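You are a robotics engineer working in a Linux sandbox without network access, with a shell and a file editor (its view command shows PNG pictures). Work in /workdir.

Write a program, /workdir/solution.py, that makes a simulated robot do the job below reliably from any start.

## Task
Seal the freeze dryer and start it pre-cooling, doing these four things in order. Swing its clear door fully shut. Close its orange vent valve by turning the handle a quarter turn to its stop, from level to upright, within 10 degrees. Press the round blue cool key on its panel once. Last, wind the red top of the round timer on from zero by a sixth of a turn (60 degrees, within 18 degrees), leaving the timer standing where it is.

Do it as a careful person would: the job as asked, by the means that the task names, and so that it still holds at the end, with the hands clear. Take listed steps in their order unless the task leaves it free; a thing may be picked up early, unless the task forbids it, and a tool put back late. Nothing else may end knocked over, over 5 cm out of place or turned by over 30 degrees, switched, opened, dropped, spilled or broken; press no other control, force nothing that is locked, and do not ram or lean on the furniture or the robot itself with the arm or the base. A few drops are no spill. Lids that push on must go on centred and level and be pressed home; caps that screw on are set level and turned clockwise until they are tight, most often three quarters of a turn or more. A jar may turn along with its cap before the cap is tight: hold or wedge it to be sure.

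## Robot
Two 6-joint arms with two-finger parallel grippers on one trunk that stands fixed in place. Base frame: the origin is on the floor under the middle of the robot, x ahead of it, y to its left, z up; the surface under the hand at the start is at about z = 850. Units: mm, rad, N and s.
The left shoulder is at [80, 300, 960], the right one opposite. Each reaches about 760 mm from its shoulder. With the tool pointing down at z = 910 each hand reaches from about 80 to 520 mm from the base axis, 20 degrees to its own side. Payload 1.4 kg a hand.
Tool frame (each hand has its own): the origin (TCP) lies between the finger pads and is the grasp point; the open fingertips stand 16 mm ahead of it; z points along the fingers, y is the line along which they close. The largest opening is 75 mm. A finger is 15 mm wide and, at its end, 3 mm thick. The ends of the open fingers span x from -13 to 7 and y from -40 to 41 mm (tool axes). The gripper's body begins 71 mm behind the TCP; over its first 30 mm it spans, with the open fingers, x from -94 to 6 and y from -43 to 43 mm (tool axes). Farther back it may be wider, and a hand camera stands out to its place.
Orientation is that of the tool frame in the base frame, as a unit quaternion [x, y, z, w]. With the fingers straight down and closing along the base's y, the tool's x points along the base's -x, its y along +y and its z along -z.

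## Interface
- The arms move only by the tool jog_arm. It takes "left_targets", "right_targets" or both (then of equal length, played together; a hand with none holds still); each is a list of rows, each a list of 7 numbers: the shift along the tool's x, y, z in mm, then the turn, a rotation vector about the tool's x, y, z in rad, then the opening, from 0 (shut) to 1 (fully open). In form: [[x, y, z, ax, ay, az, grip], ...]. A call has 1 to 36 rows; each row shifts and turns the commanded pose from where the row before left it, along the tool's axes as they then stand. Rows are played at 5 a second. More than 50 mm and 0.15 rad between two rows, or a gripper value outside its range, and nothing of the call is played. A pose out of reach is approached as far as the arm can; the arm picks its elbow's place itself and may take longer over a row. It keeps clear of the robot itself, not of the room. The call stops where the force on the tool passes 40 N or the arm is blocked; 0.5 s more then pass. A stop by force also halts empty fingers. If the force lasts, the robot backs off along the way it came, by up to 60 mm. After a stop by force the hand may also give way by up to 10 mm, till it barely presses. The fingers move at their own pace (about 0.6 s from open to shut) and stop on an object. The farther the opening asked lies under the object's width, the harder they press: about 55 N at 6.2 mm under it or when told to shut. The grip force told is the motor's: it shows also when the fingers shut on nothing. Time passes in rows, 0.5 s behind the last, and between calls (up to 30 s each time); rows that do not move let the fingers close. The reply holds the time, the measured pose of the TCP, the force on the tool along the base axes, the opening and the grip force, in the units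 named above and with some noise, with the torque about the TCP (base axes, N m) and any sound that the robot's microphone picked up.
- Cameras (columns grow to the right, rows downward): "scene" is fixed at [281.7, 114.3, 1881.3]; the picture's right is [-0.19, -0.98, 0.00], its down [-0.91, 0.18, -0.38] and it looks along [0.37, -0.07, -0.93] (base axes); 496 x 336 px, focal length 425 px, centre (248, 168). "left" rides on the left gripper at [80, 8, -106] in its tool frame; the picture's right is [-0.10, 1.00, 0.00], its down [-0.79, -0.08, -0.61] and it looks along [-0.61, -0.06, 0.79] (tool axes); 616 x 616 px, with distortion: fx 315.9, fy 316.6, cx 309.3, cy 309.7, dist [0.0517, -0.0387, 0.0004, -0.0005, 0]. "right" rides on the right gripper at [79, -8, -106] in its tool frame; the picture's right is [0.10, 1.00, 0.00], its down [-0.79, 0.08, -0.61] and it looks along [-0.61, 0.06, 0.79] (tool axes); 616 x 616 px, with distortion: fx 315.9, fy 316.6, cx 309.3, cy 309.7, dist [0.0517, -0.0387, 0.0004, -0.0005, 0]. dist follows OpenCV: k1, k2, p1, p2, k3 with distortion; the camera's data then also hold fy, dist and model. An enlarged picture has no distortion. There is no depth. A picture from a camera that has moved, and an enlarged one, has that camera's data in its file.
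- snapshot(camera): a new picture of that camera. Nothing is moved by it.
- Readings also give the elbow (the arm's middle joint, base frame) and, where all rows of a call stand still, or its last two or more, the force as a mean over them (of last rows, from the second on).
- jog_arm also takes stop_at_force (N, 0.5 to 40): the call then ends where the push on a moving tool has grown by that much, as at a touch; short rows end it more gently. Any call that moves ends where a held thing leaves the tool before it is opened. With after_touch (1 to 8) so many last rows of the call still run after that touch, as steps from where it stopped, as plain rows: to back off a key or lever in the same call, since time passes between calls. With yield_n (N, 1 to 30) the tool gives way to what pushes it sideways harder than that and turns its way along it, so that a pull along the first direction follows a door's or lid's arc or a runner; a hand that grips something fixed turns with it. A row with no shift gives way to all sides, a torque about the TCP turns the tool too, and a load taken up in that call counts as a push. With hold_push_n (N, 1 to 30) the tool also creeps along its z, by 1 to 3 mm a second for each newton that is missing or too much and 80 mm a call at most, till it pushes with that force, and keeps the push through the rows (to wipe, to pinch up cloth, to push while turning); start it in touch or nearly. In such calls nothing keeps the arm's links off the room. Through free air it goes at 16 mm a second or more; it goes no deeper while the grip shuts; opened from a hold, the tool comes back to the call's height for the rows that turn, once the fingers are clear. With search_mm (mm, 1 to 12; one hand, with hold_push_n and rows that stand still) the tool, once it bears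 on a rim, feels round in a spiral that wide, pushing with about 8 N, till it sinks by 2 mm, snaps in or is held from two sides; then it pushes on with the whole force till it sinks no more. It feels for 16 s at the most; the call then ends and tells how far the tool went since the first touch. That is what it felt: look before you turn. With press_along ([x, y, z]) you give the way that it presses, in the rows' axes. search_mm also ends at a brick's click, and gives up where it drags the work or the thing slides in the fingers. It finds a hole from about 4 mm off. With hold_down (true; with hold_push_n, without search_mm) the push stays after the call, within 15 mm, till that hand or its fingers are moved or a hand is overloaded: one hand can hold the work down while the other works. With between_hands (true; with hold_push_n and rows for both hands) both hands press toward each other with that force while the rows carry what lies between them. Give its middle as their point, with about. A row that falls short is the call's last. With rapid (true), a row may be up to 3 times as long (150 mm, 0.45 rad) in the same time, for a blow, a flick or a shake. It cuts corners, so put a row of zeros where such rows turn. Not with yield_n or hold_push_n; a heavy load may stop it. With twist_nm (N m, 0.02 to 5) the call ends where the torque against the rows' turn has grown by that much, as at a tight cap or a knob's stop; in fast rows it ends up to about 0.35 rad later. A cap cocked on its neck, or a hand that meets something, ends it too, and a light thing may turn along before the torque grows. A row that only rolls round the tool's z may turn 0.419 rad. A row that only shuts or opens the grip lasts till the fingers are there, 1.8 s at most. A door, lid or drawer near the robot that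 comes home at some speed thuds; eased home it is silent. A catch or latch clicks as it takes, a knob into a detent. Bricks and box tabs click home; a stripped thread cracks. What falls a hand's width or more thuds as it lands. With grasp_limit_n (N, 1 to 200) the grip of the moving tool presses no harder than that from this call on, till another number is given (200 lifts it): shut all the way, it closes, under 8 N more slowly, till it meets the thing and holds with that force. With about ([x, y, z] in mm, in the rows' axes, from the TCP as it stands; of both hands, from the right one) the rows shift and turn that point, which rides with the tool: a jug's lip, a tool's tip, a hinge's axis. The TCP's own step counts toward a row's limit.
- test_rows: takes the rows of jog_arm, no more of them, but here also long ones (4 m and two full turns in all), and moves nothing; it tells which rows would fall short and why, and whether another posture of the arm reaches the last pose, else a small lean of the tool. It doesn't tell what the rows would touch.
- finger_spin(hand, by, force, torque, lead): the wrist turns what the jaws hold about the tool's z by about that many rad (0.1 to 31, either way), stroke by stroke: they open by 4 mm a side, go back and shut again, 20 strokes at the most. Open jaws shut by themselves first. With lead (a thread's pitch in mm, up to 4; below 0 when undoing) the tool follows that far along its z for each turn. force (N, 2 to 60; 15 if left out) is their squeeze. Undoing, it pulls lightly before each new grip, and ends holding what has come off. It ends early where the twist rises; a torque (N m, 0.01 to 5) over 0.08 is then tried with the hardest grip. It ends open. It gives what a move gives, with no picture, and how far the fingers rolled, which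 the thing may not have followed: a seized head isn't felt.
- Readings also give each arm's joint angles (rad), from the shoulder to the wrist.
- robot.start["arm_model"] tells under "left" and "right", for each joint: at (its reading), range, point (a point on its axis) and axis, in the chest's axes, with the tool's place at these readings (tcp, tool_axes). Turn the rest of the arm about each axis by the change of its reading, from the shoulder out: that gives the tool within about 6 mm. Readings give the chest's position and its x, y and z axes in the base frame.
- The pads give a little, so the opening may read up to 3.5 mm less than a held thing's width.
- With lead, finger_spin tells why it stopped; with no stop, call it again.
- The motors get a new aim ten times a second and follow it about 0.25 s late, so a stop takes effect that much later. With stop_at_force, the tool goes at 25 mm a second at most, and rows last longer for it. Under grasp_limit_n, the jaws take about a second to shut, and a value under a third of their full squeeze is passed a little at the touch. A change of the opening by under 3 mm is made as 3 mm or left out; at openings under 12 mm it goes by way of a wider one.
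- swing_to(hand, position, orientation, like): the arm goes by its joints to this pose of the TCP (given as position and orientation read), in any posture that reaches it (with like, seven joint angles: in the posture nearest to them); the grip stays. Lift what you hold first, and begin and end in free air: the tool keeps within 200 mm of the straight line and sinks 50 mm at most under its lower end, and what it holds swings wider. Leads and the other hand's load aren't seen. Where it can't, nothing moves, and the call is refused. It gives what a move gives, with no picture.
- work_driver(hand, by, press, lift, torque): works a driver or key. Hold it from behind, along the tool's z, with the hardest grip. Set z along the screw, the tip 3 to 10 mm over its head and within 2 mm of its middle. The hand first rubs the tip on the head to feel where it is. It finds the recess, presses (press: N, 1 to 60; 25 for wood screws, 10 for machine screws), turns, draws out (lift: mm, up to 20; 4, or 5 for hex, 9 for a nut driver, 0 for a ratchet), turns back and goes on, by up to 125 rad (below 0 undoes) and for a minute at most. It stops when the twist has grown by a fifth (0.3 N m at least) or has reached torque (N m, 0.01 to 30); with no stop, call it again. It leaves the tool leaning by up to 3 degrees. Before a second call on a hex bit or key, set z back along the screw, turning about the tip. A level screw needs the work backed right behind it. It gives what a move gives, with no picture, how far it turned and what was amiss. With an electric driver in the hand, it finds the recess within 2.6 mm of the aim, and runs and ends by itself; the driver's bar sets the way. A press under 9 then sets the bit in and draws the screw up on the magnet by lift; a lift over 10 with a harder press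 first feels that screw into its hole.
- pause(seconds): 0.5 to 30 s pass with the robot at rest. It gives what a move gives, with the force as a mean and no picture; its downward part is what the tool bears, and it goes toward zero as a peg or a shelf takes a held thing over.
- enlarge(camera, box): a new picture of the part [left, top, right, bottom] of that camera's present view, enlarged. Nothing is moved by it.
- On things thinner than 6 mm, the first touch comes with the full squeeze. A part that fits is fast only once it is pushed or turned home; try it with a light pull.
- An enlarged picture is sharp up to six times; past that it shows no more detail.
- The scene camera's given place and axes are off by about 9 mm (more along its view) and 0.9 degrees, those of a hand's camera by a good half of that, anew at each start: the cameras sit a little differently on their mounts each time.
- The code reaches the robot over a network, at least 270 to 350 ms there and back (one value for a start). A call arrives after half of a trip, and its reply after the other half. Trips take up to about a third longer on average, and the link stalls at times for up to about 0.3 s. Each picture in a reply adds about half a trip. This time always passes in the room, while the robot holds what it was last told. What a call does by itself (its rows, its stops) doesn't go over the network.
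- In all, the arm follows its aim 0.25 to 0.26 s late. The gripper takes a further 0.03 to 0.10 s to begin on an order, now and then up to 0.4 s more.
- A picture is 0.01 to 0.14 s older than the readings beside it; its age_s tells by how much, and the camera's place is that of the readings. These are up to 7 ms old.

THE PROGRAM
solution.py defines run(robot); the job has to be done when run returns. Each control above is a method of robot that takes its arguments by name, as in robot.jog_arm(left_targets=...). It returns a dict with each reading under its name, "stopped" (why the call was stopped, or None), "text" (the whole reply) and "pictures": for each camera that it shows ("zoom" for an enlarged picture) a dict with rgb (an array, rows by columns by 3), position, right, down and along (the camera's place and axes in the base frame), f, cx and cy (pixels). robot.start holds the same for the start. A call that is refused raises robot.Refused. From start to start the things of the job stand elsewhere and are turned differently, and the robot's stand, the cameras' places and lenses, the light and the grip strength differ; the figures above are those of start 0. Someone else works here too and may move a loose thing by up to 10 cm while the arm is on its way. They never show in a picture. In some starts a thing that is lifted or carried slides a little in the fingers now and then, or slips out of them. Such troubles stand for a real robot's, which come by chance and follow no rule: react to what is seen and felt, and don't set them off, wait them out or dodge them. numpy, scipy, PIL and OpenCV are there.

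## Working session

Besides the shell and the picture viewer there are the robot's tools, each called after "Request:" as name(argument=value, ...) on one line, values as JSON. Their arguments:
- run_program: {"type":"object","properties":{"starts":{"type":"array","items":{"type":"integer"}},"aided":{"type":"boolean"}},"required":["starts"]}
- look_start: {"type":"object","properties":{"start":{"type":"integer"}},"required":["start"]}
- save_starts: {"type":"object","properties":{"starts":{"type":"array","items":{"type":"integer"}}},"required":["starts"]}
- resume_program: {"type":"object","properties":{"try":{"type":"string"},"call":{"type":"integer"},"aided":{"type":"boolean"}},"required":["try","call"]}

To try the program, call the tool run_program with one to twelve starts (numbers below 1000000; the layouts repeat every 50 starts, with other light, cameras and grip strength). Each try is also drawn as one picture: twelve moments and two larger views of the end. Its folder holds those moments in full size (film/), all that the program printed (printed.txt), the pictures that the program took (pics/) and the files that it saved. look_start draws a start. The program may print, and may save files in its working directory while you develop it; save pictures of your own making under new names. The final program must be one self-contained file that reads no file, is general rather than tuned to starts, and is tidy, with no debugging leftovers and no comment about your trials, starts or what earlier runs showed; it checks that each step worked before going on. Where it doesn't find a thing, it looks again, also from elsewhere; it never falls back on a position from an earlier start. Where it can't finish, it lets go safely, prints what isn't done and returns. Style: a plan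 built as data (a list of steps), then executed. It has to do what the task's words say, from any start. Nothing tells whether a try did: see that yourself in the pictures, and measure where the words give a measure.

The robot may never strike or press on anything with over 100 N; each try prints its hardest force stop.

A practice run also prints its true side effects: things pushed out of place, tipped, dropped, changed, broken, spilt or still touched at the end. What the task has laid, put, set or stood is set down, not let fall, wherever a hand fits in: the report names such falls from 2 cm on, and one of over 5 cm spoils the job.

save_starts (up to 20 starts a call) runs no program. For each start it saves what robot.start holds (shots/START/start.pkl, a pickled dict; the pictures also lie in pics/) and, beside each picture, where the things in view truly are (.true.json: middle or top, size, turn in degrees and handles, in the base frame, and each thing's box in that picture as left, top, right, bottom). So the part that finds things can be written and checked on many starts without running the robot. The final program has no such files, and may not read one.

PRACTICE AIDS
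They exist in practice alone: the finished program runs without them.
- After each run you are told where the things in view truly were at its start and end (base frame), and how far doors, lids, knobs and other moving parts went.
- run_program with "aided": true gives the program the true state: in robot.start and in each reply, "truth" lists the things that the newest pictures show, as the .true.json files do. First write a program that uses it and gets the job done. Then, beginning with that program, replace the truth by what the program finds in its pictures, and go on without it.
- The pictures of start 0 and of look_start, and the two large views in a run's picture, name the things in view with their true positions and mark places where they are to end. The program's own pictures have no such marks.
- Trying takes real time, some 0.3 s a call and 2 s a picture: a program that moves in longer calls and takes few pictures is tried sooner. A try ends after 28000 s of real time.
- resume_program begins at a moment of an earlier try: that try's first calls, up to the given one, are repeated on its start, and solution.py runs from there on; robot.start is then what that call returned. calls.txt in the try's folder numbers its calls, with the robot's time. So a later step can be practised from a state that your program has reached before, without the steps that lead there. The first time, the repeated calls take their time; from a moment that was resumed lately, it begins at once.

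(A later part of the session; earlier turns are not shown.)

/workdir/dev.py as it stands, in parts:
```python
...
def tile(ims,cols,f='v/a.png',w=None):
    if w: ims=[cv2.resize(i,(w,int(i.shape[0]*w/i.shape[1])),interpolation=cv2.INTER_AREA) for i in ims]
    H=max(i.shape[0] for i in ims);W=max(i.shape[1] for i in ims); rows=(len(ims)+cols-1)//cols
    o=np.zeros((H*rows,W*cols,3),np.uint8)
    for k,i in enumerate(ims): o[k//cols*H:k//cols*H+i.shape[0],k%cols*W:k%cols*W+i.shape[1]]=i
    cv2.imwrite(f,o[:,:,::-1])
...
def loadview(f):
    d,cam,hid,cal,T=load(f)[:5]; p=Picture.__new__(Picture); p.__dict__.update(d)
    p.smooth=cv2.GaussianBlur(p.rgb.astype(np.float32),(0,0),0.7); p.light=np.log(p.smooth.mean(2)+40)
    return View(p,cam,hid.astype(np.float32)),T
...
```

```bash
cd /workdir && cat src/g_planning.py src/h_job.py
```

```text
# ---------------------------------------------------------------- choosing how to do each step

def door_touch(angle):
    """The pose in which the shut fingertips touch the outside of the door."""
    return door_frame(angle) @ backed(frame(attitude(np.divide(angle, 2), 5), (-DOOR_HALF[0], -165, 20)), TIP_AHEAD)


class ValveHold(namedtuple("ValveHold", "yaw pitch roll")):
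    """A hold on the valve's bar. Its roll on the level bar is 0 or -180 for the ends, and 90 or -90 for the faces."""

    @property
    def width(self):
        return 2 * BAR_HALF[1 if self.roll % 180 == 0 else 2]

    @property
    def gap(self):
        return self.width + 17

    def pose(self, angle):
        """The tool's pose with the bar at an angle: the fingers square to it, both tips well over its front edge."""
        upright = attitude(self.yaw, self.pitch)
        sideways = turn(X, self.roll + np.asarray(angle)) @ Z @ upright
        roll = np.degrees(np.arctan2(sideways[..., 1], sideways[..., 0]))
        rotation = upright @ turn(Z, wrapped(roll - self.roll - angle, 180) + self.roll + angle)
        past_axis = (4 + self.width / 2 * np.abs(rotation[..., 0, 1])) / upright[0, 2]
        return backed(frame(rotation, VALVE - 5 * X), TIP_AHEAD - past_axis) @ frame(position=2 * X)


Stroke = namedtuple("Stroke", "clearance hold end")


def valve_stroke(arm, angle):
    """The first of the one or two strokes that bring the bar upright with the most room for the hand."""
    marks = np.linspace(angle, 90 + VALVE_OVERTURN, max(2, round((90 - angle) / 15) + 1))
    holds = [ValveHold(*values) for values in product((-15, 0, 15, 30), (6, 13, 20, 27, 34), (-180, -90, 0, 90))]
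    clearances, merits = [], []
    for hold in holds:
        q = arm.joints_for(backed(hold.pose(marks), np.array([[0], [25], [STANDOFF]])))
        clearances.append(arm.clearance(q, hold.gap, ("valve",)).min(0))
        slack = np.nan_to_num(q[0, :, 2] - LEAST_BEND)
        clear_of_timer = arm.clearance(q, hold.gap, ("valve", "cabinet")).min(0)
        merits.append(np.minimum(clearances[-1], 8) + np.minimum(clear_of_timer, 25) / 2 + 20 * np.minimum(slack, 0.25)
                      - np.hypot(hold.yaw, hold.pitch) / 8)
    clearances, merits = np.array(clearances), np.array(merits)
    options = []
    for split in range(1, len(marks)):
        first, second = merits[:, :split + 1].min(1), merits[:, split:].min(1)
        best = np.argmax(first)
        merit = min(first[best], second.max()) - 2 * (split < len(marks) - 1)
        clearance = min(clearances[best, :split + 1].min(), clearances[np.argmax(second), split:].min())
        options.append((merit, Stroke(clearance, holds[best], marks[split])))
    return max(options)[1]


def key_touch(arms):
    """The arm, and the pose with its fingertips on the cool key, that press squarely with reach to spare."""
    options = []
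    for arm, yaw, pitch in product(arms, range(-25, 26, 5), range(-20, 11, 5)):
        pose = backed(frame(attitude(yaw, pitch), KEY), TIP_AHEAD)
        q = arm.joints_for(backed(pose, [-2, 30, STANDOFF]))
        if arm.clearance(q[1:], 0).min() > 8 and np.isfinite(q).all():
            merit = 60 * min(q[0, 2], 0.9) - np.hypot(yaw, pitch) / 3 + 3 * (arm.side == "right")
            options.append((merit, len(options), arm, pose))
    if not options:
        raise Unfinished("the cool key is out of reach")
    return max(options)[2:]


def timer_hold(timer, heading, pitch):
    """The pose in which the fingers hold the timer's top by its widest part, well above the foot."""
    corner = timer + ring(9 - pitch / 6, TIMER_SEAM + 6.5, heading)
    return frame(attitude(heading, pitch), corner) @ frame(position=(-FINGER_EDGE, 0, -TIP_AHEAD))


Winding = namedtuple("Winding", "clearance arm pitch heading sweep")


def winding_stroke(arms, timer, angle):
    """The best first stroke for turning the timer's top clockwise by an angle; None if it is out of reach."""
    options = []
    for arm, pitch, aside, strokes in product(arms, (80, 70, 60, 52, 45, 39, 34, 30, 27, 24), range(-30, 31, 10), (1, 2, 3)):
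        headings = arm.heading(timer) + aside + np.linspace(0.5, -0.5, 3) * angle / strokes
        q = arm.joints_for(backed(timer_hold(timer, headings, pitch), np.array([[0], [30], [STANDOFF]])))
        if np.isfinite(q).all():
            clearance = arm.clearance(q, FULL_GAP, ("timer",)).min()
            merit = (min(clearance, 15) + min(clearance, 40) / 3 + 30 * min(q[..., 2].min(), 0.8) + pitch / 10
                     - abs(aside) / 10 - 4 * strokes)
            options.append((merit, len(options), Winding(clearance, arm, pitch, headings[0], angle / strokes)))
    return max(options)[2] if options else None


def timer_lookout(arm, timer):
    """A pose well above the timer from which the hand's camera sees it, or None."""
    for back, pitch in product((130, 190), (60, 50, 40, 30)):
        pose = backed(frame(attitude(arm.heading(timer), pitch), timer + (TIMER_HEIGHT + 20) * Z), back)
        q = arm.joints_for(pose[None])
        if arm.clearance(q, FULL_GAP)[0] > 30 and q[0, 2] > LEAST_BEND + 0.2:
            return pose
    return None


# ---------------------------------------------------------------- the job

class Job:
    """The steps, their checks and what is known so far."""

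    def __init__(self, robot):
        self.robot, self.room = robot, Room()
        self.arms = self.left, self.right = [Arm(robot, side, self.room) for side in ("left", "right")]
        self.overhead_timer = None      # the timer's place as the scene camera last saw it, in the base frame
        self.door = self.valve = None
        self.door_latched = self.key_clicked = False
        self.wound = 0.0

    # looking

    @staticmethod
    def lookout(arm, inward, height):
        """A pose close to the body, heading inward by an angle, with the camera facing ahead."""
        side = 1 if arm.side == "left" else -1
        return frame(attitude(-side * inward, 22), arm.shoulder * (1, 1, 0) + (350, -side * 70, height))

    def find_dryer(self, arm):
        if not arm.sightings and arm.pose[2, 3] < TABLE + 100:
            arm.glide(shifted(arm.pose, 70 * Z))
        for inward, height in ((32, 20), (15, 50), (50, 50), (0, 0), (32, 90)):
            arm.follow(arm.joints_for(self.lookout(arm, inward, height))[None])
            view = arm.look()
            if view:
                return view
        raise Unfinished("the dryer is nowhere to be seen")

    def parking(self, arm):
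        return shifted(self.lookout(arm, 10, 20), (-30, 90 if arm.side == "left" else -90, 0))

    def park(self, arm):
        arm.set_gap(FULL_GAP)
        arm.travel(self.parking(arm))

    def read_panel(self, measure):
        """A measure of the dryer's face, taken by the right hand from one place after another until it succeeds."""
        self.right.set_gap(FULL_GAP)
        for position, yaw, pitch in (((-170, -110, -20), 15, 25), ((-200, -110, 25), 22, 20), ((-150, -140, -10), 30, 15)):
            self.right.travel(frame(attitude(yaw, pitch), position))
            view = self.right.look()
            result = view and measure(view)
            if result is not None:
                return result
        raise Unfinished("the dryer's panel cannot be read")

    def glance_at_timer(self):
        """Keep track of the timer with the scene camera; True if it has been moved."""
        picture = Picture(self.robot.snapshot(camera="scene")["pictures"]["scene"])
        seen = spot_timer(View(picture, picture.read, np.zeros_like(picture.light)), TABLE_HEIGHT)
        if seen is None:
            return False
        middle = seen + CAP_PROFILE[1][1] * Z
        seen = picture.on_plane(picture.project([middle], picture.read), picture.read, 2, TABLE_HEIGHT + CAP_PROFILE[1][1])[0]
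        before, self.overhead_timer = self.overhead_timer, seen
        if before is None or self.room.timer is None:
            self.room.timer = place(inverse(self.right.dryer), seen) * (1, 1, 0) + TABLE * Z
        elif np.linalg.norm(seen - before) > 6:
            self.room.timer = self.room.timer + (seen - before) @ self.right.dryer[:3, :3]
            return True
        return False

    def see_timer(self, arm):
        """The view from where the arm stands, if it shows the timer, whose place is then noted."""
        view = arm.snapshot()
        timer = spot_timer(view, TABLE)
        if timer is None:
            return None
        self.room.timer = timer
        return view

    def find_timer(self, arms):
        """Measure the timer's place with a hand's camera, searching the table if it is not where it was thought."""
        self.glance_at_timer()
        places = [] if self.room.timer is None else [self.room.timer]
        places += [np.array([x, y, TABLE]) for x, y in product((-120, -300), (-60, -260, 140))]
        for where in places:
            arm = min(arms, key=lambda arm: np.linalg.norm(where - arm.shoulder))
            pose = timer_lookout(arm, where)
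            if pose is not None:
                self.use(arm)
                arm.travel(pose)
                if self.see_timer(arm):
                    return
        raise Unfinished("the timer is nowhere to be seen")

    def use(self, arm):
        """Open this hand and bring the other one out of its way."""
        other = self.left if arm is self.right else self.right
        if other.miss(self.parking(other)) > 150:
            self.park(other)
        arm.set_gap(FULL_GAP)

    # the steps

    def survey(self):
        views = [self.find_dryer(arm) for arm in self.arms]
        self.door = door_angle(views)
        self.room.door_angles = [self.door, self.door + 8]
        self.glance_at_timer()

    def surveyed(self):
        return self.door is not None

    def shut_door(self):
        arm, begin = self.left, self.door + 14
        self.use(arm)
        arm.travel(backed(door_touch(begin), 40))
        arm.look()
        arm.set_gap(0)
        self.room.door_angles = list(np.linspace(0, self.door, 5))
        try:
            self.door_latched = arm.follow(arm.joints_for(door_touch(np.linspace(begin, 8, 12))), 0.45, touching=True)
            for angle in np.arange(6.0, -4, -2):
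                if self.door_latched and angle < 2 or arm.force[0] < -30:
                    break
                self.door_latched |= arm.glide(door_touch(angle), 0.3, touching=True)
        finally:
            arm.back_off(80)

    def door_is_shut(self):
        self.park(self.left)
        self.right.travel(frame(attitude(35, 22), (-260, -140, 0)))
        view = self.right.look()
        if view:
            self.door = door_angle([view])
        self.room.door_angles = [self.door]
        return self.door <= 3

    def turn_valve(self):
        arm = self.right
        self.use(arm)
        if self.valve is None:
            self.valve = self.read_panel(valve_angle)
        self.glance_at_timer()
        if self.room.timer is None or np.linalg.norm(self.room.timer - VALVE) < 380:
            self.find_timer([arm])
        _, hold, end = valve_stroke(arm, self.valve)
        pose = hold.pose(self.valve)
        arm.travel(backed(pose, STANDOFF))
        arm.look()
        if self.glance_at_timer():
            raise Unfinished("the timer was moved")
        arm.set_gap(hold.gap)
        try:
            arm.settle(backed(pose, 25), 2.5)
            if arm.settle(pose, 2.5) > 8:
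                raise Unfinished("the fingers did not get round the valve")
            arm.set_gap(0, VALVE_SQUEEZE)
            if not hold.width - 4 < arm.gap < hold.width + 16:
                raise Unfinished("the fingers missed the valve")
            arm.follow(arm.joints_for(hold.pose(np.linspace(self.valve, end, 12))), 0.5, touching=True)
        finally:
            self.valve = None
            arm.set_gap(hold.gap)
            arm.back_off(STANDOFF)

    def valve_is_closed(self):
        self.valve = self.read_panel(valve_angle)
        return self.valve >= 90 - VALVE_TOLERANCE

    def press_key(self):
        if self.key_clicked:
            return
        arm, pose = key_touch(self.arms)
        self.use(arm)
        arm.travel(backed(pose, STANDOFF))
        arm.look()
        arm.set_gap(0)
        arm.settle(backed(pose, 35), 3)
        arm.look()
        try:
            arm.settle(backed(pose, 14), 3)
            for _ in range(18):
                arm.play([backed(arm.aim, -1.5)])
                if arm.heard_click or arm.force[0] < -30 or arm.joints[2] < LEAST_BEND - 0.06:
                    break
        finally:
            self.key_clicked = arm.heard_click
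            arm.back_off(STANDOFF)

    def is_cooling(self):
        self.use(self.right)
        return self.read_panel(display_width) > 0.6

    def wind_timer(self):
        self.find_timer(self.arms)
        winding = winding_stroke(self.arms, self.room.timer, WIND_AIM - self.wound)
        if winding is None or winding.clearance < 2:
            raise Unfinished("the timer is out of reach")
        _, arm, pitch, heading, sweep = winding
        self.use(arm)
        arm.travel(backed(timer_hold(self.room.timer, heading, pitch), STANDOFF))
        try:
            view = self.grasp_timer(arm, heading, pitch)
            timer = self.room.timer
            before, mark = scale_marks(view, timer), index_mark(view, timer)
            drift = arm.pose[:3, 3] - timer_hold(timer, heading, pitch)[:3, 3]
            q = arm.joints_for(shifted(timer_hold(timer, heading - sweep * eased(abs(sweep) / 3.5), pitch), drift))
            ramp = -WIND_PRESS * eased(5)[:, None] * Z
            arm.bear([arm.joints] * len(ramp), ramp)
            held = arm.pose
            arm.bear(q, [ramp[-1]] * len(q))
            turned = np.degrees(angle_about(Z, arm.pose[:3, 1], held[:3, 1]))
            self.wound += turned
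            arm.bear([q[-1]] * len(ramp), ramp[-1] - 0.85 * ramp)
        finally:
            arm.set_gap(FULL_GAP)
            arm.back_off(40)
        view = self.see_timer(arm)
        if view:
            seen, mark_now = top_turn(before, scale_marks(view, self.room.timer), turned), index_mark(view, self.room.timer)
            self.wound += 0 if seen is None else seen - turned
            self.wound -= 0 if mark is None or mark_now is None else wrapped(mark - mark_now)
        arm.back_off(STANDOFF - 40)

    def grasp_timer(self, arm, heading, pitch):
        """Close in on the timer by sight and take it by its top; returns the last view before the fingers reach it."""
        for distance, allowance in ((STANDOFF, 40), (40, 12)):
            expected = self.room.timer
            arm.glide(backed(timer_hold(expected, heading, pitch), distance), 0.5)
            view = self.see_timer(arm)
            if view is None or np.linalg.norm(self.room.timer - expected) > allowance:
                raise Unfinished("the timer was moved")
        if arm.settle(timer_hold(self.room.timer, heading, pitch), 1.5) > 5:
            raise Unfinished("the fingers did not get round the timer")
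        arm.set_gap(0, TIMER_SQUEEZE)
        if abs(arm.gap - 2 * TIMER_RADIUS) > 4:
            raise Unfinished("the fingers missed the timer")
        return view

    def timer_is_wound(self):
        return abs(self.wound - WIND_AIM) <= WIND_TOLERANCE

    def stand_clear(self):
        for arm in self.arms:
            try:
                if arm.sightings:
                    self.park(arm)
            except (Unfinished, self.robot.Refused) as trouble:
                print(f"The {arm.side} arm stays where it is: {trouble}")


Step = namedtuple("Step", "name act check tries")

PLAN = [
    Step("find the dryer", Job.survey, Job.surveyed, 2),
    Step("shut the door", Job.shut_door, Job.door_is_shut, 3),
    Step("close the vent valve", Job.turn_valve, Job.valve_is_closed, 6),
    Step("press the cool key", Job.press_key, Job.is_cooling, 3),
    Step("wind the timer", Job.wind_timer, Job.timer_is_wound, 8),
]


def carry_out(job, step):
    """Work at a step until its check holds; False if it never does."""
    for _ in range(step.tries):
        try:
            step.act(job)
            if step.check(job):
                return True
        except (Unfinished, job.robot.Refused) as trouble:
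            print(f"{step.name}: {trouble}")
    return False


def run(robot):
    job = Job(robot)
    for index, step in enumerate(PLAN):
        if not carry_out(job, step):
            print("Not done:", ", ".join(step.name for step in PLAN[index:]))
            break
    else:
        print(f"All done; the timer is wound by {job.wound:.0f} degrees.")
    job.stand_clear()
```

```bash
cd /workdir && cat dev.py ba4.py r7.py && ls runs && ls runs/016_start5 && cat runs/016_start5/log.txt
```

```text
import glob,pickle,time,json,sys,os
for _f in sorted(glob.glob('/workdir/src/[a-y]_*.py')): exec(compile(open(_f).read(),_f,'exec'))
np.set_printoptions(precision=2,suppress=True,linewidth=200)
def load(f): return pickle.load(open(f,'rb'))
def loadpic(f):
    p=json.load(open(f[:-4]+'.json')); p['rgb']=cv2.imread(f)[:,:,::-1].copy(); return p
def tile(ims,cols,f='v/a.png',w=None):
    if w: ims=[cv2.resize(i,(w,int(i.shape[0]*w/i.shape[1])),interpolation=cv2.INTER_AREA) for i in ims]
    H=max(i.shape[0] for i in ims);W=max(i.shape[1] for i in ims); rows=(len(ims)+cols-1)//cols
    o=np.zeros((H*rows,W*cols,3),np.uint8)
    for k,i in enumerate(ims): o[k//cols*H:k//cols*H+i.shape[0],k%cols*W:k%cols*W+i.shape[1]]=i
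    cv2.imwrite(f,o[:,:,::-1])
def dots(im,uv,col=(255,0,255),r=1,k=1):
    for u in np.reshape(uv,(-1,2)):
        if np.abs(u).max()<3000: cv2.circle(im,tuple(int(a) for a in ((u+.5)*k-.5).round()),r,col,-1)
def loadview(f):
    d,cam,hid,cal,T=load(f)[:5]; p=Picture.__new__(Picture); p.__dict__.update(d)
    p.smooth=cv2.GaussianBlur(p.rgb.astype(np.float32),(0,0),0.7); p.light=np.log(p.smooth.mean(2)+40)
    return View(p,cam,hid.astype(np.float32)),T
class Fake:
    def __init__(s,n): s.start=load(f'/workdir/shots/{n}/start.pkl')
def fakejob(n):
    j=Job(Fake(n)); t={x['name']:x for x in json.load(open(f'/workdir/shots/{n}/pics/000_scene.true.json'))['things']}
    D=np.array(t['vent valve']['pivot'])-[-14,-68,-134]
    for a in j.arms: a.dryer=frame(position=D)
    j.room.timer=np.array(t['kitchen timer']['centre'])-D-17*Z; j.room.door_angles=[0]
    return j
exec(open('dev.py').read())
import re
# groups: rectangle index*4+side ; keys 20,21
rects=[(-2.0,-105.8,38.0,-101.9,113.0,6),(-4.3,-93.5,25.9,28.0,49.5,7),(-4.3,-93.5,25.9,55.1,76.6,7),(-2.6,-1.4,26.8,-164.5,-120.8,6),(-1.7,61.1,307.8,-150.0,84.9,16)]
G=[]
for i,(x,r,l,b,t,st) in enumerate(rects):
    for k,L in enumerate((l-r,t-b,l-r,t-b)): G+=[4*i+k]*int(L/st)
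G+=[20]*15+[21]*15; G=np.array(G); assert len(G)==len(FACE.points)
def views(run):
    n=int(re.search(r'start(\d+)',run).group(1)); j=Job(Fake(n)); out={'left':[],'right':[]}
    for f in sorted(glob.glob(f'runs/{run}/v*.pkl')):
        rec=load(f)
        if rec[3]:
            v,T=loadview(f); a=getattr(j,rec[5]); out[rec[5]].append((f[-7:-4],v,a.motor_joints(v.picture.read@inverse(a.read_mount)),T['freeze dryer door']['now']))
    D=np.array(T['vent valve']['pivot'])-[-14,-68,-134]
    return j,out,D
if __name__=='__main__':
  for run in sys.argv[1:]:
    j,out,D=views(run)
    for side,vs in out.items():
        a=getattr(j,side); obs=[]
        for name,v,q,door in vs:
            px,nm=image_normals(v.picture,v.camera,FACE.points,FACE.normals,np.cross(FACE.normals,X)); e,f=seek_edges(v.picture.light,px,nm,3,0.07)
            use=f&(sample(v.hidden,px)==0)&((G<16)|(G>19)|(door>20)); obs.append((e[use],nm[use],use))
        def res(x):
            M=a.mount@frame(exp_rot(x[9:12]/200),x[6:9]); o=[]
            for (name,v,q,door),(e,nm,use) in zip(vs,obs):
                cam=frame(position=-D)@a.kinematics.forward(q+np.radians(x[:6]))@M
                o.append(((v.picture.project(FACE.points[use],cam)-e)*nm).sum(1))
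            return o
        f=least_squares(lambda x:np.r_[np.concatenate(res(x)),x[6:12]/1,x[:6]/10],np.zeros(12),loss='soft_l1',f_scale=1)
        st=a.kinematics.forward(a.kinematics.at+np.radians(f.x[:6]))-a.kinematics.tool
        print(run,side,'off',f.x[:6].round(1),'mount',f.x[6:].round(1),'start err',st[:3,3].round(1),'dmount',pose_gap(a.mount,a.read_mount).round(1))
        M=a.mount@frame(exp_rot(f.x[9:12]/200),f.x[6:9])
        for (name,v,q,door),r,(e,nm,use) in zip(vs,res(f.x),obs):
            cam=frame(position=-D)@a.kinematics.forward(q+np.radians(f.x[:6]))@M
            print('   ',name,door,'rms %.2f'%np.median(np.abs(r)),pose_gap(v.camera,cam).round(1),' '.join('%4.1f'%np.median(r[G[use]==g]) if (G[use]==g).sum()>2 else '   .' for g in (0,1,2,3,4,5,6,7,12,13,14,15,16,17,18,19,20,21)))
exec(open('dev.py').read())
for n in range(20):
    j=fakejob(n); t0=time.time(); s=valve_stroke(j.right,0); t1=time.time()
    s2=valve_stroke(j.right,s.end) if s.end<90 else None
    a,p=key_touch(j.arms); t2=time.time(); w=winding_stroke(j.arms,j.room.timer,62); t3=time.time()
    f=lambda s: s and (round(s.clearance),tuple(s.hold),round(s.end))
    print(n,j.room.timer[:2],f(s),f(s2),'| key',a.side,p[:3,2],'|',w and (round(w.clearance),w.arm.side,w.pitch,round(w.heading),round(w.sweep)),[timer_lookout(a,j.room.timer) is not None for a in j.arms],'%.1f %.1f %.1f'%(t1-t0,t2-t1,t3-t2))
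002_start1
003_start0
004_start0
005_start0
006_start0
006_start3
007_start0
008_start0
008_start12
009_start12
010_start12
011_start12
012_start12
013_start12
014_start12
015_start12
016_start0
016_start12
016_start5
calls.txt
film
film.png
log.txt
pics
printed.txt
solution.py
v01.pkl
v02.pkl
v03.pkl
v04.pkl
v05.pkl
v06.pkl
v07.pkl
v08.pkl
v09.pkl
v10.pkl
v11.pkl
v12.pkl
v13.pkl
v14.pkl
v15.pkl
v16.pkl
    0 look v01 l 164 0.56 moved [-749.4  -63.2   -2.4    0.6    5.9    4.9] D [ 746.2   56.5 1062.5] [ 0.5  1.  -0.7  1.2  1.2  0.4]
    0 look v02 r 268 0.88 moved [-756.2  -71.8    2.4   -8.9  -11.8    0. ] D [ 748.7   80.9 1061.5] [ 0.2 -1.2  1.1 -1.6 -0.4 -3.3]
    0 door_angle 0.0 
    0 spot_timer [ 361.5 -116.3  843.3] 
    0 == find the dryer True (40.0 90.0 -0.0 0.0 (360.0 -122.0) 60.0)
   29 travel l [-119.4  139.     1.7] F [-6.1 -2.   0.3] gap 75.1 bend 1.85  err [ -3.4 -23.4   8.8  -2.9  -4.7 -15.8]
   29 look v03 l NONE
   60 back_off l [-115.8   99.7    3.4] F [13.9  2.  -0.8] gap 14.9 bend 1.80 
   69 travel l [-380.2  257.3   28.2] F [ 3.  -0.7  1.4] gap 75.1 bend 2.26  err [-11.1   1.6   8.2  -0.5  -1.7   1.5]
   73 travel r [-260.8 -139.6   -1.9] F [-2.2 -2.4 -0.6] gap 75.1 bend 1.85  err [-0.8  0.4 -1.9 -0.2  0.5 -0.6]
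   73 look v04 r 195 0.76 moved [-2.5  5.8 -1.5 -1.  -0.2 -0.7] D [ 756.1   77.1 1061.9] [ 0.7 -0.1 -0.  -1.6  0.6 -3.1]
   73 door_angle 19.0 
   81 travel r [-386.1 -381.2   21.2] F [4.1 0.1 3.5] gap 75.1 bend 2.27  err [-1.6  0.1  1.2 -0.6 -2.1  0.4]
   88 travel l [-173.1  200.3   -5.3] F [-4.3  0.7 -1.2] gap 75.1 bend 2.08  err [-9.9  5.   1.8  0.2  3.5  3. ]
   88 look v05 l 129 0.50 moved [ 3.  -4.1  1.7 -2.  -0.5 -0.2] D [ 747.    61.3 1063.2] [ 1.   0.7 -0.9  1.5  2.4  1.1]
  106 follow l [-51.9 152.6  -7.6] F [-4.6  0.8 -0.1] gap 0.0 bend 1.50 (heard: click)
  112 back_off l [-141.4  157.     0.9] F [ 4.6 -0.5  0.5] gap 0.0 bend 1.93 
  120 travel l [-376.4  262.9   27.7] F [ 2.2 -0.1  1.5] gap 74.7 bend 2.26  err [-10.1   1.3   7.7  -0.3  -1.2   2. ]
  125 travel r [-261.2 -139.8   -1.2] F [-3.5 -1.7 -0.8] gap 75.1 bend 1.86  err [-1.2  0.2 -1.2  0.9  0.2  0.1]
  125 look v06 r 188 0.72 moved [-6.6 10.9 -3.   0.2 -1.3 -6.2] D [ 762.5   76.6 1062.8] [ 1.1  0.8 -0.8 -1.8  1.8 -2.6]
  125 door_angle 1.0 
  125 == shut the door True (0.0 90.0 -0.0 0.0 (360.0 -122.0) 60.0)
  132 travel r [-170.7 -109.1  -19.6] F [-4.4 -2.5 -1.7] gap 75.1 bend 1.34  err [-0.7  0.9  0.4 -0.6  0.7  1.7]
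  132 look v07 r 190 0.70 moved [ 1.5  3.1  3.2  0.2  1.8 -1.7] D [ 760.6   75.4 1061.4] [ 1.2  0.7 -0.9 -1.5  2.  -2.4]
  132 valve_angle 1.0 
  132 spot_timer [ 361.7 -116.5  841.7] 
  132 valve_stroke (13.4 (15 20 -90) 96.0) 
  140 travel r [-109.3  -90.6 -106.8] F [-1.7 -0.7  2.4] gap 75.1 bend 1.39  err [-1.3 -0.2 -1.4 -0.1  0.9 -0.8]
  140 look v08 r 115 0.67 moved [ 8.1 -4.8  1.9 -0.6  1.5  4.5] D [ 757.4   76.2 1062.5] [ 0.7  0.3 -0.9 -1.   0.9 -2.9]
  140 spot_timer [ 362.3 -118.1  835.4] 
  151 settle r [ -62.8  -78.4 -122.9] F [-6.1 -2.6  0.9] gap 29.2 bend 1.07  err [-0.2 -0.1 -0.4  0.6 -0.7 -0.3]
  156 settle r [ -40.5  -72.3 -130. ] F [-9.3 -4.2  0.9] gap 29.2 bend 0.83  err [-0.6 -0.1  1.1  0.5 -1.1  0.3]
  162 grip r [ -39.4  -71.8 -127.9] F [-3.7 -0.9  1.5] gap 23.0 bend 0.81 
  172 follow r [ -40.3  -74.6 -117.1] F [-13.9  -5.1  -0.4] gap 17.8 bend 0.70 
  181 back_off r [-108.7  -90.4  -96.4] F [ 5.   2.4 -0.4] gap 29.0 bend 1.34 
  185 travel r [-170.4 -110.   -22.4] F [3.9 1.7 0. ] gap 74.5 bend 1.38  err [-0.4 -0.  -2.4 -0.1  0.8 -0.4]
  185 look v09 r 200 0.75 moved [-1.9  6.  -0.2  0.1  0.4 -3.4] D [ 758.4   76.2 1061.8] [ 0.9  0.6 -1.  -1.2  1.3 -2.7]
  185 valve_angle 90.0 
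  185 == close the vent valve True (0.0 -0.0 -0.0 0.0 (360.0 -122.0) 60.0)
  185 key_touch (left [-24.   0.  -0.]) 
  195 travel r [-394.5 -368.8   22.7] F [2.1 0.1 1.1] gap 74.5 bend 2.28  err [-1.1 -1.5  2.7 -0.1 -1.2  0. ]
  205 travel l [-109.2    1.2    1.1] F [0.6 0.2 1. ] gap 74.7 bend 1.55  err [-10.2   1.2   1.1   0.2   3.    1.7]
  205 look v10 l 148 0.74 moved [-4.3 -8.1  0.3  1.4  0.8  4.8] D [ 751.1   62.3 1062.4] [ 1.2  1.3 -2.   2.2  2.9  0.9]
  214 settle l [-66.8   1.7   4.6] F [-5.8  2.9 -0.5] gap 0.0 bend 1.31  err [-7.8  1.7  4.6 -0.3 -0.1  1.9]
  214 look v11 l 121 0.74 moved [-0.1 -5.6 -0.5  0.1 -0.9  5.1] D [ 749.8   62.9 1062.6] [ 1.2  1.2 -1.7  1.9  2.9  0.9]
  220 settle l [-45.4   3.5   3.4] F [-7.1  2.6 -1.3] gap 0.0 bend 1.17  err [-7.4  3.5  3.4  0.1  0.7  1.3]
  233 click l [-25.6   2.7   3.8] F [-7.6  3.1 -1.7] gap 0.0 bend 1.00 (heard: click)
  239 back_off l [-108.1    4.3    2.5] F [ 5.4 -3.  -0.4] gap 0.0 bend 1.55 
  248 travel l [-379.6  259.9   26.5] F [ 1.4 -0.7  1.5] gap 75.1 bend 2.27  err [-9.9  1.5  6.5 -0.5  1.   2.1]
  256 travel r [-169.4 -109.6  -22.1] F [-4.3 -2.6 -1.5] gap 74.5 bend 1.39  err [ 0.6  0.4 -2.1  0.7 -0.7  0.3]
  256 look v12 r 192 0.71 moved [-0.5  1.7  0.8 -0.   0.5 -0.6] D [ 758.6   76.  1061.8] [ 0.9  0.6 -1.  -1.1  1.4 -2.6]
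  256 display_width 0.80 
  256 == press the cool key True (0.0 -0.0 -0.0 0.0 (360.0 -122.0) 60.0)
  256 spot_timer [ 361.7 -116.5  842.2] 
  264 travel r [-452.4 -214.7  -17.5] F [2.  0.1 1.1] gap 74.5 bend 1.82  err [-0.7 -1.4 -0.1 -0.3 -1.6  0.6]
  264 spot_timer [-395.1 -177.5 -213.3] 
  264 winding_stroke (39.7 right 80 59.1 62.0) 1.1s
  272 travel r [-403.  -189.1  -82.4] F [-3.6 -1.9 -1.7] gap 74.5 bend 1.48  err [-0.9  0.2 -0.9 -1.   0.1 -0.6]
  272 spot_timer [-398.4 -178.9 -212. ] 
  272 spot_timer [-398.4 -177.6 -212.2] 
  285 settle r [-398.7 -178.2 -155.2] F [2.4 0.9 0.2] gap 74.5 bend 1.69  err [ 0.1 -0.  -1.   0.2  0.6 -0.5]
  286 grip r [-398.8 -177.9 -155.1] F [2.3 1.5 0. ] gap 61.0 bend 1.69 
  286 index_mark None 
  289 bear r [-398.9 -178.3 -156.1] F [1.5 0.6 9.6] gap 61.0 bend 1.70 
  295 bear r [-398.3 -179.8 -156.3] F [-0.1 -0.4  9.5] gap 61.0 bend 1.69 
  298 bear r [-398.2 -179.4 -155.6] F [3.7 2.  3.2] gap 61.0 bend 1.70 
  301 back_off r [-405.4 -177.1 -115.7] F [ 1.1  0.1 -2.6] gap 75.1 bend 1.59 
  301 spot_timer [-398.5 -179.3 -210.9] 
  301 top_turn 61.0 
  301 index_mark None 
  306 back_off r [-411.7 -176.3  -80.8] F [ 0.3 -0.3 -1.7] gap 75.1 bend 1.48 
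  306 == wind the timer True (0.0 -0.0 -0.0 60.3 (359.0 -121.0) 60.0)
  307 travel l [-376.7  258.9   20.2] F [-0.4  1.1  2.3] gap 75.1 bend 2.28  err [-7.1  0.5  0.2 -1.   3.8  0.5]
  313 travel r [-395.1 -365.7   21.6] F [1.  0.1 1.6] gap 75.1 bend 2.28  err [-1.8  1.9  1.6  0.9 -0.8  0.1]
```

```bash
cd /workdir && cat runs/016_start12/log.txt; echo; cat runs/016_start0/log.txt | cut -c1-200 | head -70
```

```text
    0 look v01 l 210 0.69 moved [-795.3   35.1   -2.7    8.7   -4.3   -5.5] D [ 802.9  -25.3 1062.5] [ 0.9 -0.1  0.5 -0.3  1.3 -2.5]
    0 look v02 r 260 0.89 moved [-806.2   31.9   -4.6    3.2    1.    -1.2] D [ 804.5  -31.5 1062.7] [-0.2 -0.4  0.9 -0.7 -0.2  1. ]
    0 door_angle 0.0 
    0 spot_timer [544.  -26.9 870.1] 
    0 == find the dryer True (40.0 90.0 -0.0 0.0 (542.0 -46.0) 58.0)
   30 travel l [-116.2  163.6   -8.2] F [-4.3  2.8  0.2] gap 75.1 bend 1.45  err [-0.2  1.2 -1.1  0.6  0.9  0.9]
   30 look v03 l NONE
   42 follow l [-55.  152.1  -9.1] F [-7.7  2.8 -1.6] gap 0.0 bend 0.96 (heard: click)
   54 back_off l [-123.9  151.7   -2.7] F [ 6.6 -1.   0.7] gap 0.0 bend 1.42 
   64 travel l [-418.4  356.8   24.2] F [ 2.4 -0.6  1.6] gap 74.8 bend 2.25  err [-0.9 -0.3  4.2  1.2 -2.6  0.8]
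   69 travel r [-260.6 -139.8   -3.5] F [-3.9 -1.2 -1.7] gap 75.1 bend 1.77  err [-0.6  0.2 -3.5 -0.3  0.7  0.3]
   69 look v04 r 176 0.68 moved [-4.5 12.8 -1.2 -1.   0.1 -7.4] D [ 811.5  -34.8 1063.5] [ 0.8  0.7 -0.3 -0.7  2.2  2. ]
   69 door_angle 1.0 
   69 == shut the door True (-0.0 90.0 -0.0 0.0 (542.0 -46.0) 58.0)
   75 travel r [-169.4 -109.5  -19.4] F [-5.4 -2.9 -1. ] gap 75.1 bend 1.31  err [ 0.6  0.5  0.6 -0.7 -0.6  1.1]
   75 look v05 r 182 0.69 moved [ 2.4 -3.5  2.3 -1.1  2.5 -0.6] D [ 807.5  -30.7 1062.5] [ 0.3  0.9 -1.   0.3  1.1  1.3]
   75 valve_angle 1.0 
   75 spot_timer [544.1 -26.9 869.3] 
   75 spot_timer [543.8 -26.8 870.7] 
   84 travel r [-311.5  -26.9  -18.1] F [ 0.1 -0.1  0.1] gap 75.1 bend 0.68  err [ 1.6  0.2 -0.6  0.2  0.5 -1.7]
   84 spot_timer [-261.9   -6.6 -212.3] 
   84 valve_stroke (7.4 (15 20 -90) 64.3) 
   93 travel r [-107.8  -90.6 -102.1] F [-1.   0.5  2.2] gap 75.1 bend 1.42  err [ 0.2 -0.2  3.3  0.1 -0.4 -0.4]
   93 look v07 r 110 0.63 moved [ 7.9 -1.3  3.8 -2.   3.5  6.6] D [ 806.7  -33.2 1062.8] [ 0.2  1.1 -1.9  1.7  0.6  0.9]
   93 spot_timer [543.5 -26.8 871.8] 
  103 settle r [ -63.   -78.6 -120.8] F [-7.5 -1.   1.6] gap 29.2 bend 1.12  err [-0.4 -0.3  1.7 -0.7 -1.7  1. ]
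  107 settle r [ -39.9  -72.5 -129.8] F [-9.2 -2.7  0.2] gap 29.2 bend 0.86  err [ 0.1 -0.3  1.2  0.5  0.1 -0.4]
  113 grip r [ -39.4  -72.2 -128.3] F [-9.7 -3.4  0.6] gap 24.5 bend 0.86 
  119 follow r [ -40.2  -66.5 -121.2] F [-7.7 -1.6  1.7] gap 24.5 bend 0.60 
  129 back_off r [-107.8  -88.1 -101.4] F [ 6.4  1.6 -1.3] gap 29.2 bend 1.33 
  134 travel r [-169.9 -109.7  -22.3] F [2.2 1.5 0.4] gap 75.1 bend 1.38  err [ 0.1  0.3 -2.3  0.2  0.5  1.4]
  134 look v08 r 194 0.72 moved [-2.4  4.5 -2.4  0.2 -0.9 -2.9] D [ 807.9  -32.4 1063.5] [ 0.3  1.1 -1.9  1.3  1.   1.2]
  134 valve_angle 64.0 
  134 spot_timer [544.3 -26.9 868.8] 
  134 spot_timer [544.3 -26.9 868.6] 
  143 travel r [-318.6  -35.4  -21.8] F [-3.2 -2.3 -3.2] gap 75.1 bend 0.83  err [ 1.3  0.4 -4.1 -0.9  1.  -0.9]
  143 spot_timer [-262.9   -5.7 -212.4] 
  143 valve_stroke (7.4 (-15 13 0) 96.0) 
  153 travel r [-106.3  -46.5 -114.5] F [-4.7 -2.7  1.5] gap 75.1 bend 1.36  err [ 0.2 -0.3  2.6  0.5 -0.9 -0.9]
  153 look v10 r 114 0.73 moved [ 0.9 -5.4 -1.6 -3.1  0.2  4.8] D [ 806.1  -32.  1063.2] [ 0.1  1.  -1.8  1.5  0.3  0.7]
  153 spot_timer [547.9 -27.8 853.2] 
  162 settle r [ -59.3  -58.7 -127.6] F [-6.8 -1.3  1.2] gap 60.9 bend 1.05  err [ 0.1  0.2  0.7  0.6 -0.4  0.3]
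  166 settle r [ -35.4  -64.9 -134. ] F [-15.8  -5.    0.3] gap 60.9 bend 0.82  err [ 0.4  0.3  0.  -0.7 -0.4 -0.3]
  168 grip r [ -35.3  -65.4 -134. ] F [-2.5 -0.   1.6] gap 48.6 bend 0.81 
  172 follow r [ -36.3  -63.2 -131.5] F [ 8.3  1.5 -2.5] gap 47.9 bend 0.95 
  180 back_off r [-106.4  -45.6 -117.7] F [ 5.5  2.3 -1.6] gap 61.2 bend 1.45 
  188 travel r [-170.2 -109.9  -20.5] F [ 0.8  0.8 -2.2] gap 75.1 bend 1.37  err [-0.2  0.1 -0.5 -0.1  0.2 -0.9]
  188 look v11 r 187 0.70 moved [-1.4  3.6 -1.3  0.7 -0.3 -1.6] D [ 806.6  -32.3 1063.2] [ 0.1  1.1 -1.9  1.5  0.4  0.9]
  188 valve_angle 91.0 
  188 == close the vent valve True (-0.0 0.1 -0.0 0.0 (542.0 -46.0) 58.0)
  188 !! key_touch Unfinished('the cool key is out of reach')
  188 !! key_touch Unfinished('the cool key is out of reach')
  188 !! key_touch Unfinished('the cool key is out of reach')
  188 == press the cool key False (-0.0 0.1 -0.0 0.0 (542.0 -46.0) 58.0)
  193 travel l [-418.1  357.4   12.6] F [-0.9 -1.6 -0.6] gap 74.8 bend 2.26  err [-0.6  0.3 -7.4 -0.7  3.4 -0.6]
  200 travel r [-434.  -269.4   23.8] F [2.9 0.8 1.5] gap 75.1 bend 2.29  err [-1.1 -0.2  3.8 -0.6 -3.1  0.3]

    0 look v01 l NONE
    0 look v02 l 191 0.69 moved [-797.1   26.    -4.1   -3.8   16.1    4.6] D [ 793.4  -32.6 1063. ] [-0.3  2.9 -2.3  3.8 -0.2  1.8]
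    0 look v03 r 284 0.93 moved [-809.4   27.6   10.1  -10.2  -30.6    0.7] D [ 800.2   -8.4 1060.5] [-0.7 -4.2  3.4 -5.8 -2.7 -4.5]
    0 door_angle 0.0 
    0 spot_timer [662.   22.9 852.3] 
    0 == find the dryer True (40.0 90.0 -0.0 0.0 (657.0 19.0) -146.0)
   35 travel l [-117.7  164.    -7.5] F [-4.8  2.4 -0.9] gap 75.0 bend 1.53  err [-1.6  1.6 -0.3 -1.3  0.6  0.3]
   35 look v04 l NONE
   47 follow l [-54.2 151.3 -10.7] F [-6.9  3.2 -1.3] gap 0.0 bend 1.05 (heard: click)
   59 back_off l [-121.   150.2   -7.3] F [ 5.6 -0.7 -0.2] gap 0.0 bend 1.49 
   69 travel l [-417.2  346.4   20.4] F [1.9 0.6 0.4] gap 75.0 bend 2.30  err [-1.3 -0.7  0.4  0.1 -1.1 -0.4]
   74 travel r [-259.  -140.2    1.3] F [-3.1 -0.8 -2. ] gap 75.0 bend 1.68  err [ 1.  -0.2  1.3  0.1 -0.9 -0.3]
   74 look v05 r 180 0.74 moved [-8.7 24.9 -9.9 -2.3  0.  -6.9] D [ 831.5  -29.8 1063.2] [ 1.7 -0.6  0.7 -7.5  3.3 -2.2]
   74 door_angle 0.0 
   74 == shut the door True (0.0 90.0 -0.0 0.0 (657.0 19.0) -146.0)
   81 travel r [-171.  -110.8  -20.7] F [-6.2 -1.3 -1.4] gap 75.0 bend 1.15  err [-1.  -0.8 -0.7 -1.   0.9  0.7]
   81 look v06 r 193 0.71 moved [ 0.3 -2.4 -0.4 -0.4  2.4 -1.1] D [ 831.4  -25.5 1062.4] [ 1.3  0.2 -0.5 -6.6  2.3 -2.6]
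   81 valve_angle 1.0 
   81 spot_timer [661.   23.1 855.3] 
   81 spot_timer [661.   23.1 855.1] 
   87 travel r [-224.3   -0.3  -44.6] F [-4.3 -2.  -1.2] gap 75.0 bend 0.78  err [ 1.9  2.4  1.9  0.5 -0.4 -1.6]
   87 spot_timer [-142.3   58.4 -209.3] 
   87 valve_stroke (3.6 (15 6 -90) 48.5) 
   96 travel r [-114.3  -92.9 -123.6] F [-0.9 -0.3  1.9] gap 75.0 bend 1.45  err [-0.1 -0.8  1.5  0.7 -0.6 -0.7]
   96 look v08 r 147 0.67 moved [ 9.9 -3.3  3.7 -3.   2.   5.1] D [ 827.1  -26.  1062.2] [ 0.8  0.1 -1.  -5.2  1.  -3.3]
   96 spot_timer [661.   23.  855.1] 
  106 settle r [ -66.3  -79.7 -128.4] F [-6.  -2.5  1.1] gap 29.0 bend 1.11  err [-0.1 -0.5  1.9 -0.7 -1.8  0.8]
  112 settle r [ -43.9  -72.2 -132.5] F [-6.3 -2.8  2.2] gap 29.0 bend 0.84  err [-1.8  0.6  0.4  0.6 -0.6 -0.5]
  114 grip r [ -43.9  -73.1 -132. ] F [-3.6 -1.2  0.4] gap 14.7 bend 0.85 
  120 follow r [ -41.1  -73.5 -135.2] F [-3.5  0.2 -1.5] gap 15.7 bend 0.76 
  128 back_off r [-113.7  -92.5 -134. ] F [ 4.7  0.6 -1.6] gap 28.6 bend 1.46 
  134 travel r [-169.5 -109.8  -20.2] F [ 0.7  0.1 -1.1] gap 74.9 bend 1.21  err [ 0.5  0.2 -0.2 -0.  -0.9  1.5]
  134 look v09 r 187 0.66 moved [-3.3  7.1 -3.7  0.1 -1.6 -3.7] D [ 828.7  -26.1 1063.7] [ 1.1  0.2 -1.2 -5.4  1.7 -3.1]
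  134 valve_angle 49.0 
  134 spot_timer [660.9  23.1 855.5] 
  134 spot_timer [661.1  23.1 854.7] 
  141 travel r [-231.7   13.3  -43. ] F [-12.3  -6.9  -6.2] gap 74.9 bend 0.83  err [ 0.3 -1.8  0.8  0.7 -0.5 -1.3]
  141 spot_timer [-142.3   59.  -209.2] 
  141 valve_stroke (10.7 (15 13 0) 96.0) 
  149 travel r [-113.6  -88.4 -116.6] F [0.3 0.4 2.2] gap 74.9 bend 1.34  err [ 0.6  0.  -0.9 -0.1  0.6  0.2]
  149 look v11 r 145 0.83 moved [-0.2 -5.6  1.4 -1.5 -0.7  4.8] D [ 827.6  -26.3 1062.7] [ 0.9 -0.2 -0.4 -5.9  1.3 -3.4]
  149 spot_timer [661.1  23.1 854.8] 
  161 settle r [ -67.1  -75.8 -126.1] F [-10.5  -2.3   0.2] gap 60.8 bend 0.92  err [ 0.   0.   0.9  0.1 -0.6  0.3]
  170 settle r [ -45.7  -69.9 -142.3] F [-10.   -1.4  -0.1] gap 60.8 bend 0.55  err [-2.  -0.4 -9.7 -0.   4.   0.8]
  178 back_off r [-117.   -88.3 -127.5] F [ 6.1  1.8 -2.2] gap 60.8 bend 1.36 
  183 travel r [-169.3 -110.6  -20.6] F [-0.4 -0.5 -2.5] gap 74.9 bend 1.18  err [ 0.7 -0.6 -0.6  0.4  0.  -1. ]
  183 look v12 r 190 0.70 moved [-1.1  2.5 -2.2  0.8 -0.1 -2.8] D [ 827.8  -25.6 1063. ] [ 1.   0.  -0.7 -5.8  1.4 -3.2]
  183 valve_angle 50.0 
  183 spot_timer [660.7  23.2 856. ] 
  183 spot_timer [661.2  23.1 854.8] 
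  190 travel r [-230.9   15.6  -42. ] F [-0.1 -0.5  0.8] gap 74.9 bend 0.81  err [ 1.2 -0.4  1.6 -0.6 -0.8 -0.1]
  190 spot_timer [-141.3   58.7 -209.3] 
  190 valve_stroke (10.7 (15 13 0) 96.0) 
  198 travel r [-115.   -86.5 -114.4] F [ 0.2 -0.   1.2] gap 74.9 bend 1.34  err [-0.9  1.9  1.3 -0.8 -0.8  0.6]
  198 look v14 r 146 0.83 moved [-0.4 -4.5  1.  -1.3 -0.4  4.8] D [ 827.6  -26.3 1062.4] [ 0.9 -0.2 -0.2 -6.1  1.2 -3.4]
  198 spot_timer [661.6  23.  853.5] 
  210 settle r [ -67.3  -77.2 -127.2] F [-7.  -1.   0.7] gap 60.8 bend 0.92  err [-0.3 -1.4 -0.2  0.1  0.6  0.1]
  219 settle r [ -42.8  -68.5 -115.8] F [-12.6  -1.2  -0.1] gap 60.8 bend 0.53  err [ 0.7  0.9 16.8  1.5 -5.6  0.3]
  230 back_off r [-113.1  -88.2 -101.9] F [ 5.5  1.6 -1.6] gap 60.8 bend 1.34 
  235 travel r [-169.  -110.2  -21.4] F [-0.3 -1.3 -3.1] gap 74.9 bend 1.18  err [ 1.  -0.2 -1.4  0.1 -0.7  0.3]
  235 look v15 r 190 0.69 moved [-0.9  1.7 -1.4  0.7  0.1 -2.5] D [ 827.6  -25.7 1062.6] [ 0.9 -0.1 -0.4 -6.   1.3 -3.3]
  235 valve_angle 50.0 
  235 spot_timer [661.   23.1 855.2] 
  235 spot_timer [660.5  23.3 856.5] 
  242 travel r [-231.1   16.3  -44. ] F [ 2.6 -0.1  1.1] gap 74.9 bend 0.83  err [ 0.1  0.3 -0.2 -0.3 -1.1  1. ]
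  242 spot_timer [-141.    58.9 -209.2] 
  242 valve_stroke (10.7 (15 13 0) 96.0) 
  250 travel r [-112.4  -88.8 -116.3] F [0.5 0.7 1.3] gap 74.9 bend 1.32  err [ 1.7 -0.5 -0.6 -0.4  0.8  1.4]
  250 look v17 r 142 0.82 moved [ 0.7 -4.4  1.1 -1.3 -0.4  4.8] D [ 827.2  -26.3 1062.5] [ 0.9 -0.2 -0.1 -6.2  1.2 -3.4]
  250 spot_timer [661.   23.2 855.3] 
```

```bash
cd /workdir && cat > q1.py <<'E'
exec(open('dev.py').read())
fs=['runs/016_start5/v01.pkl','runs/016_start5/v02.pkl','runs/016_start5/v04.pkl','runs/016_start0/v02.pkl','runs/016_start0/v03.pkl','runs/016_start0/v05.pkl']
tile([loadview(f)[0].picture.rgb for f in fs],3)
E
python3 q1.py
```

```text
(no output)
```

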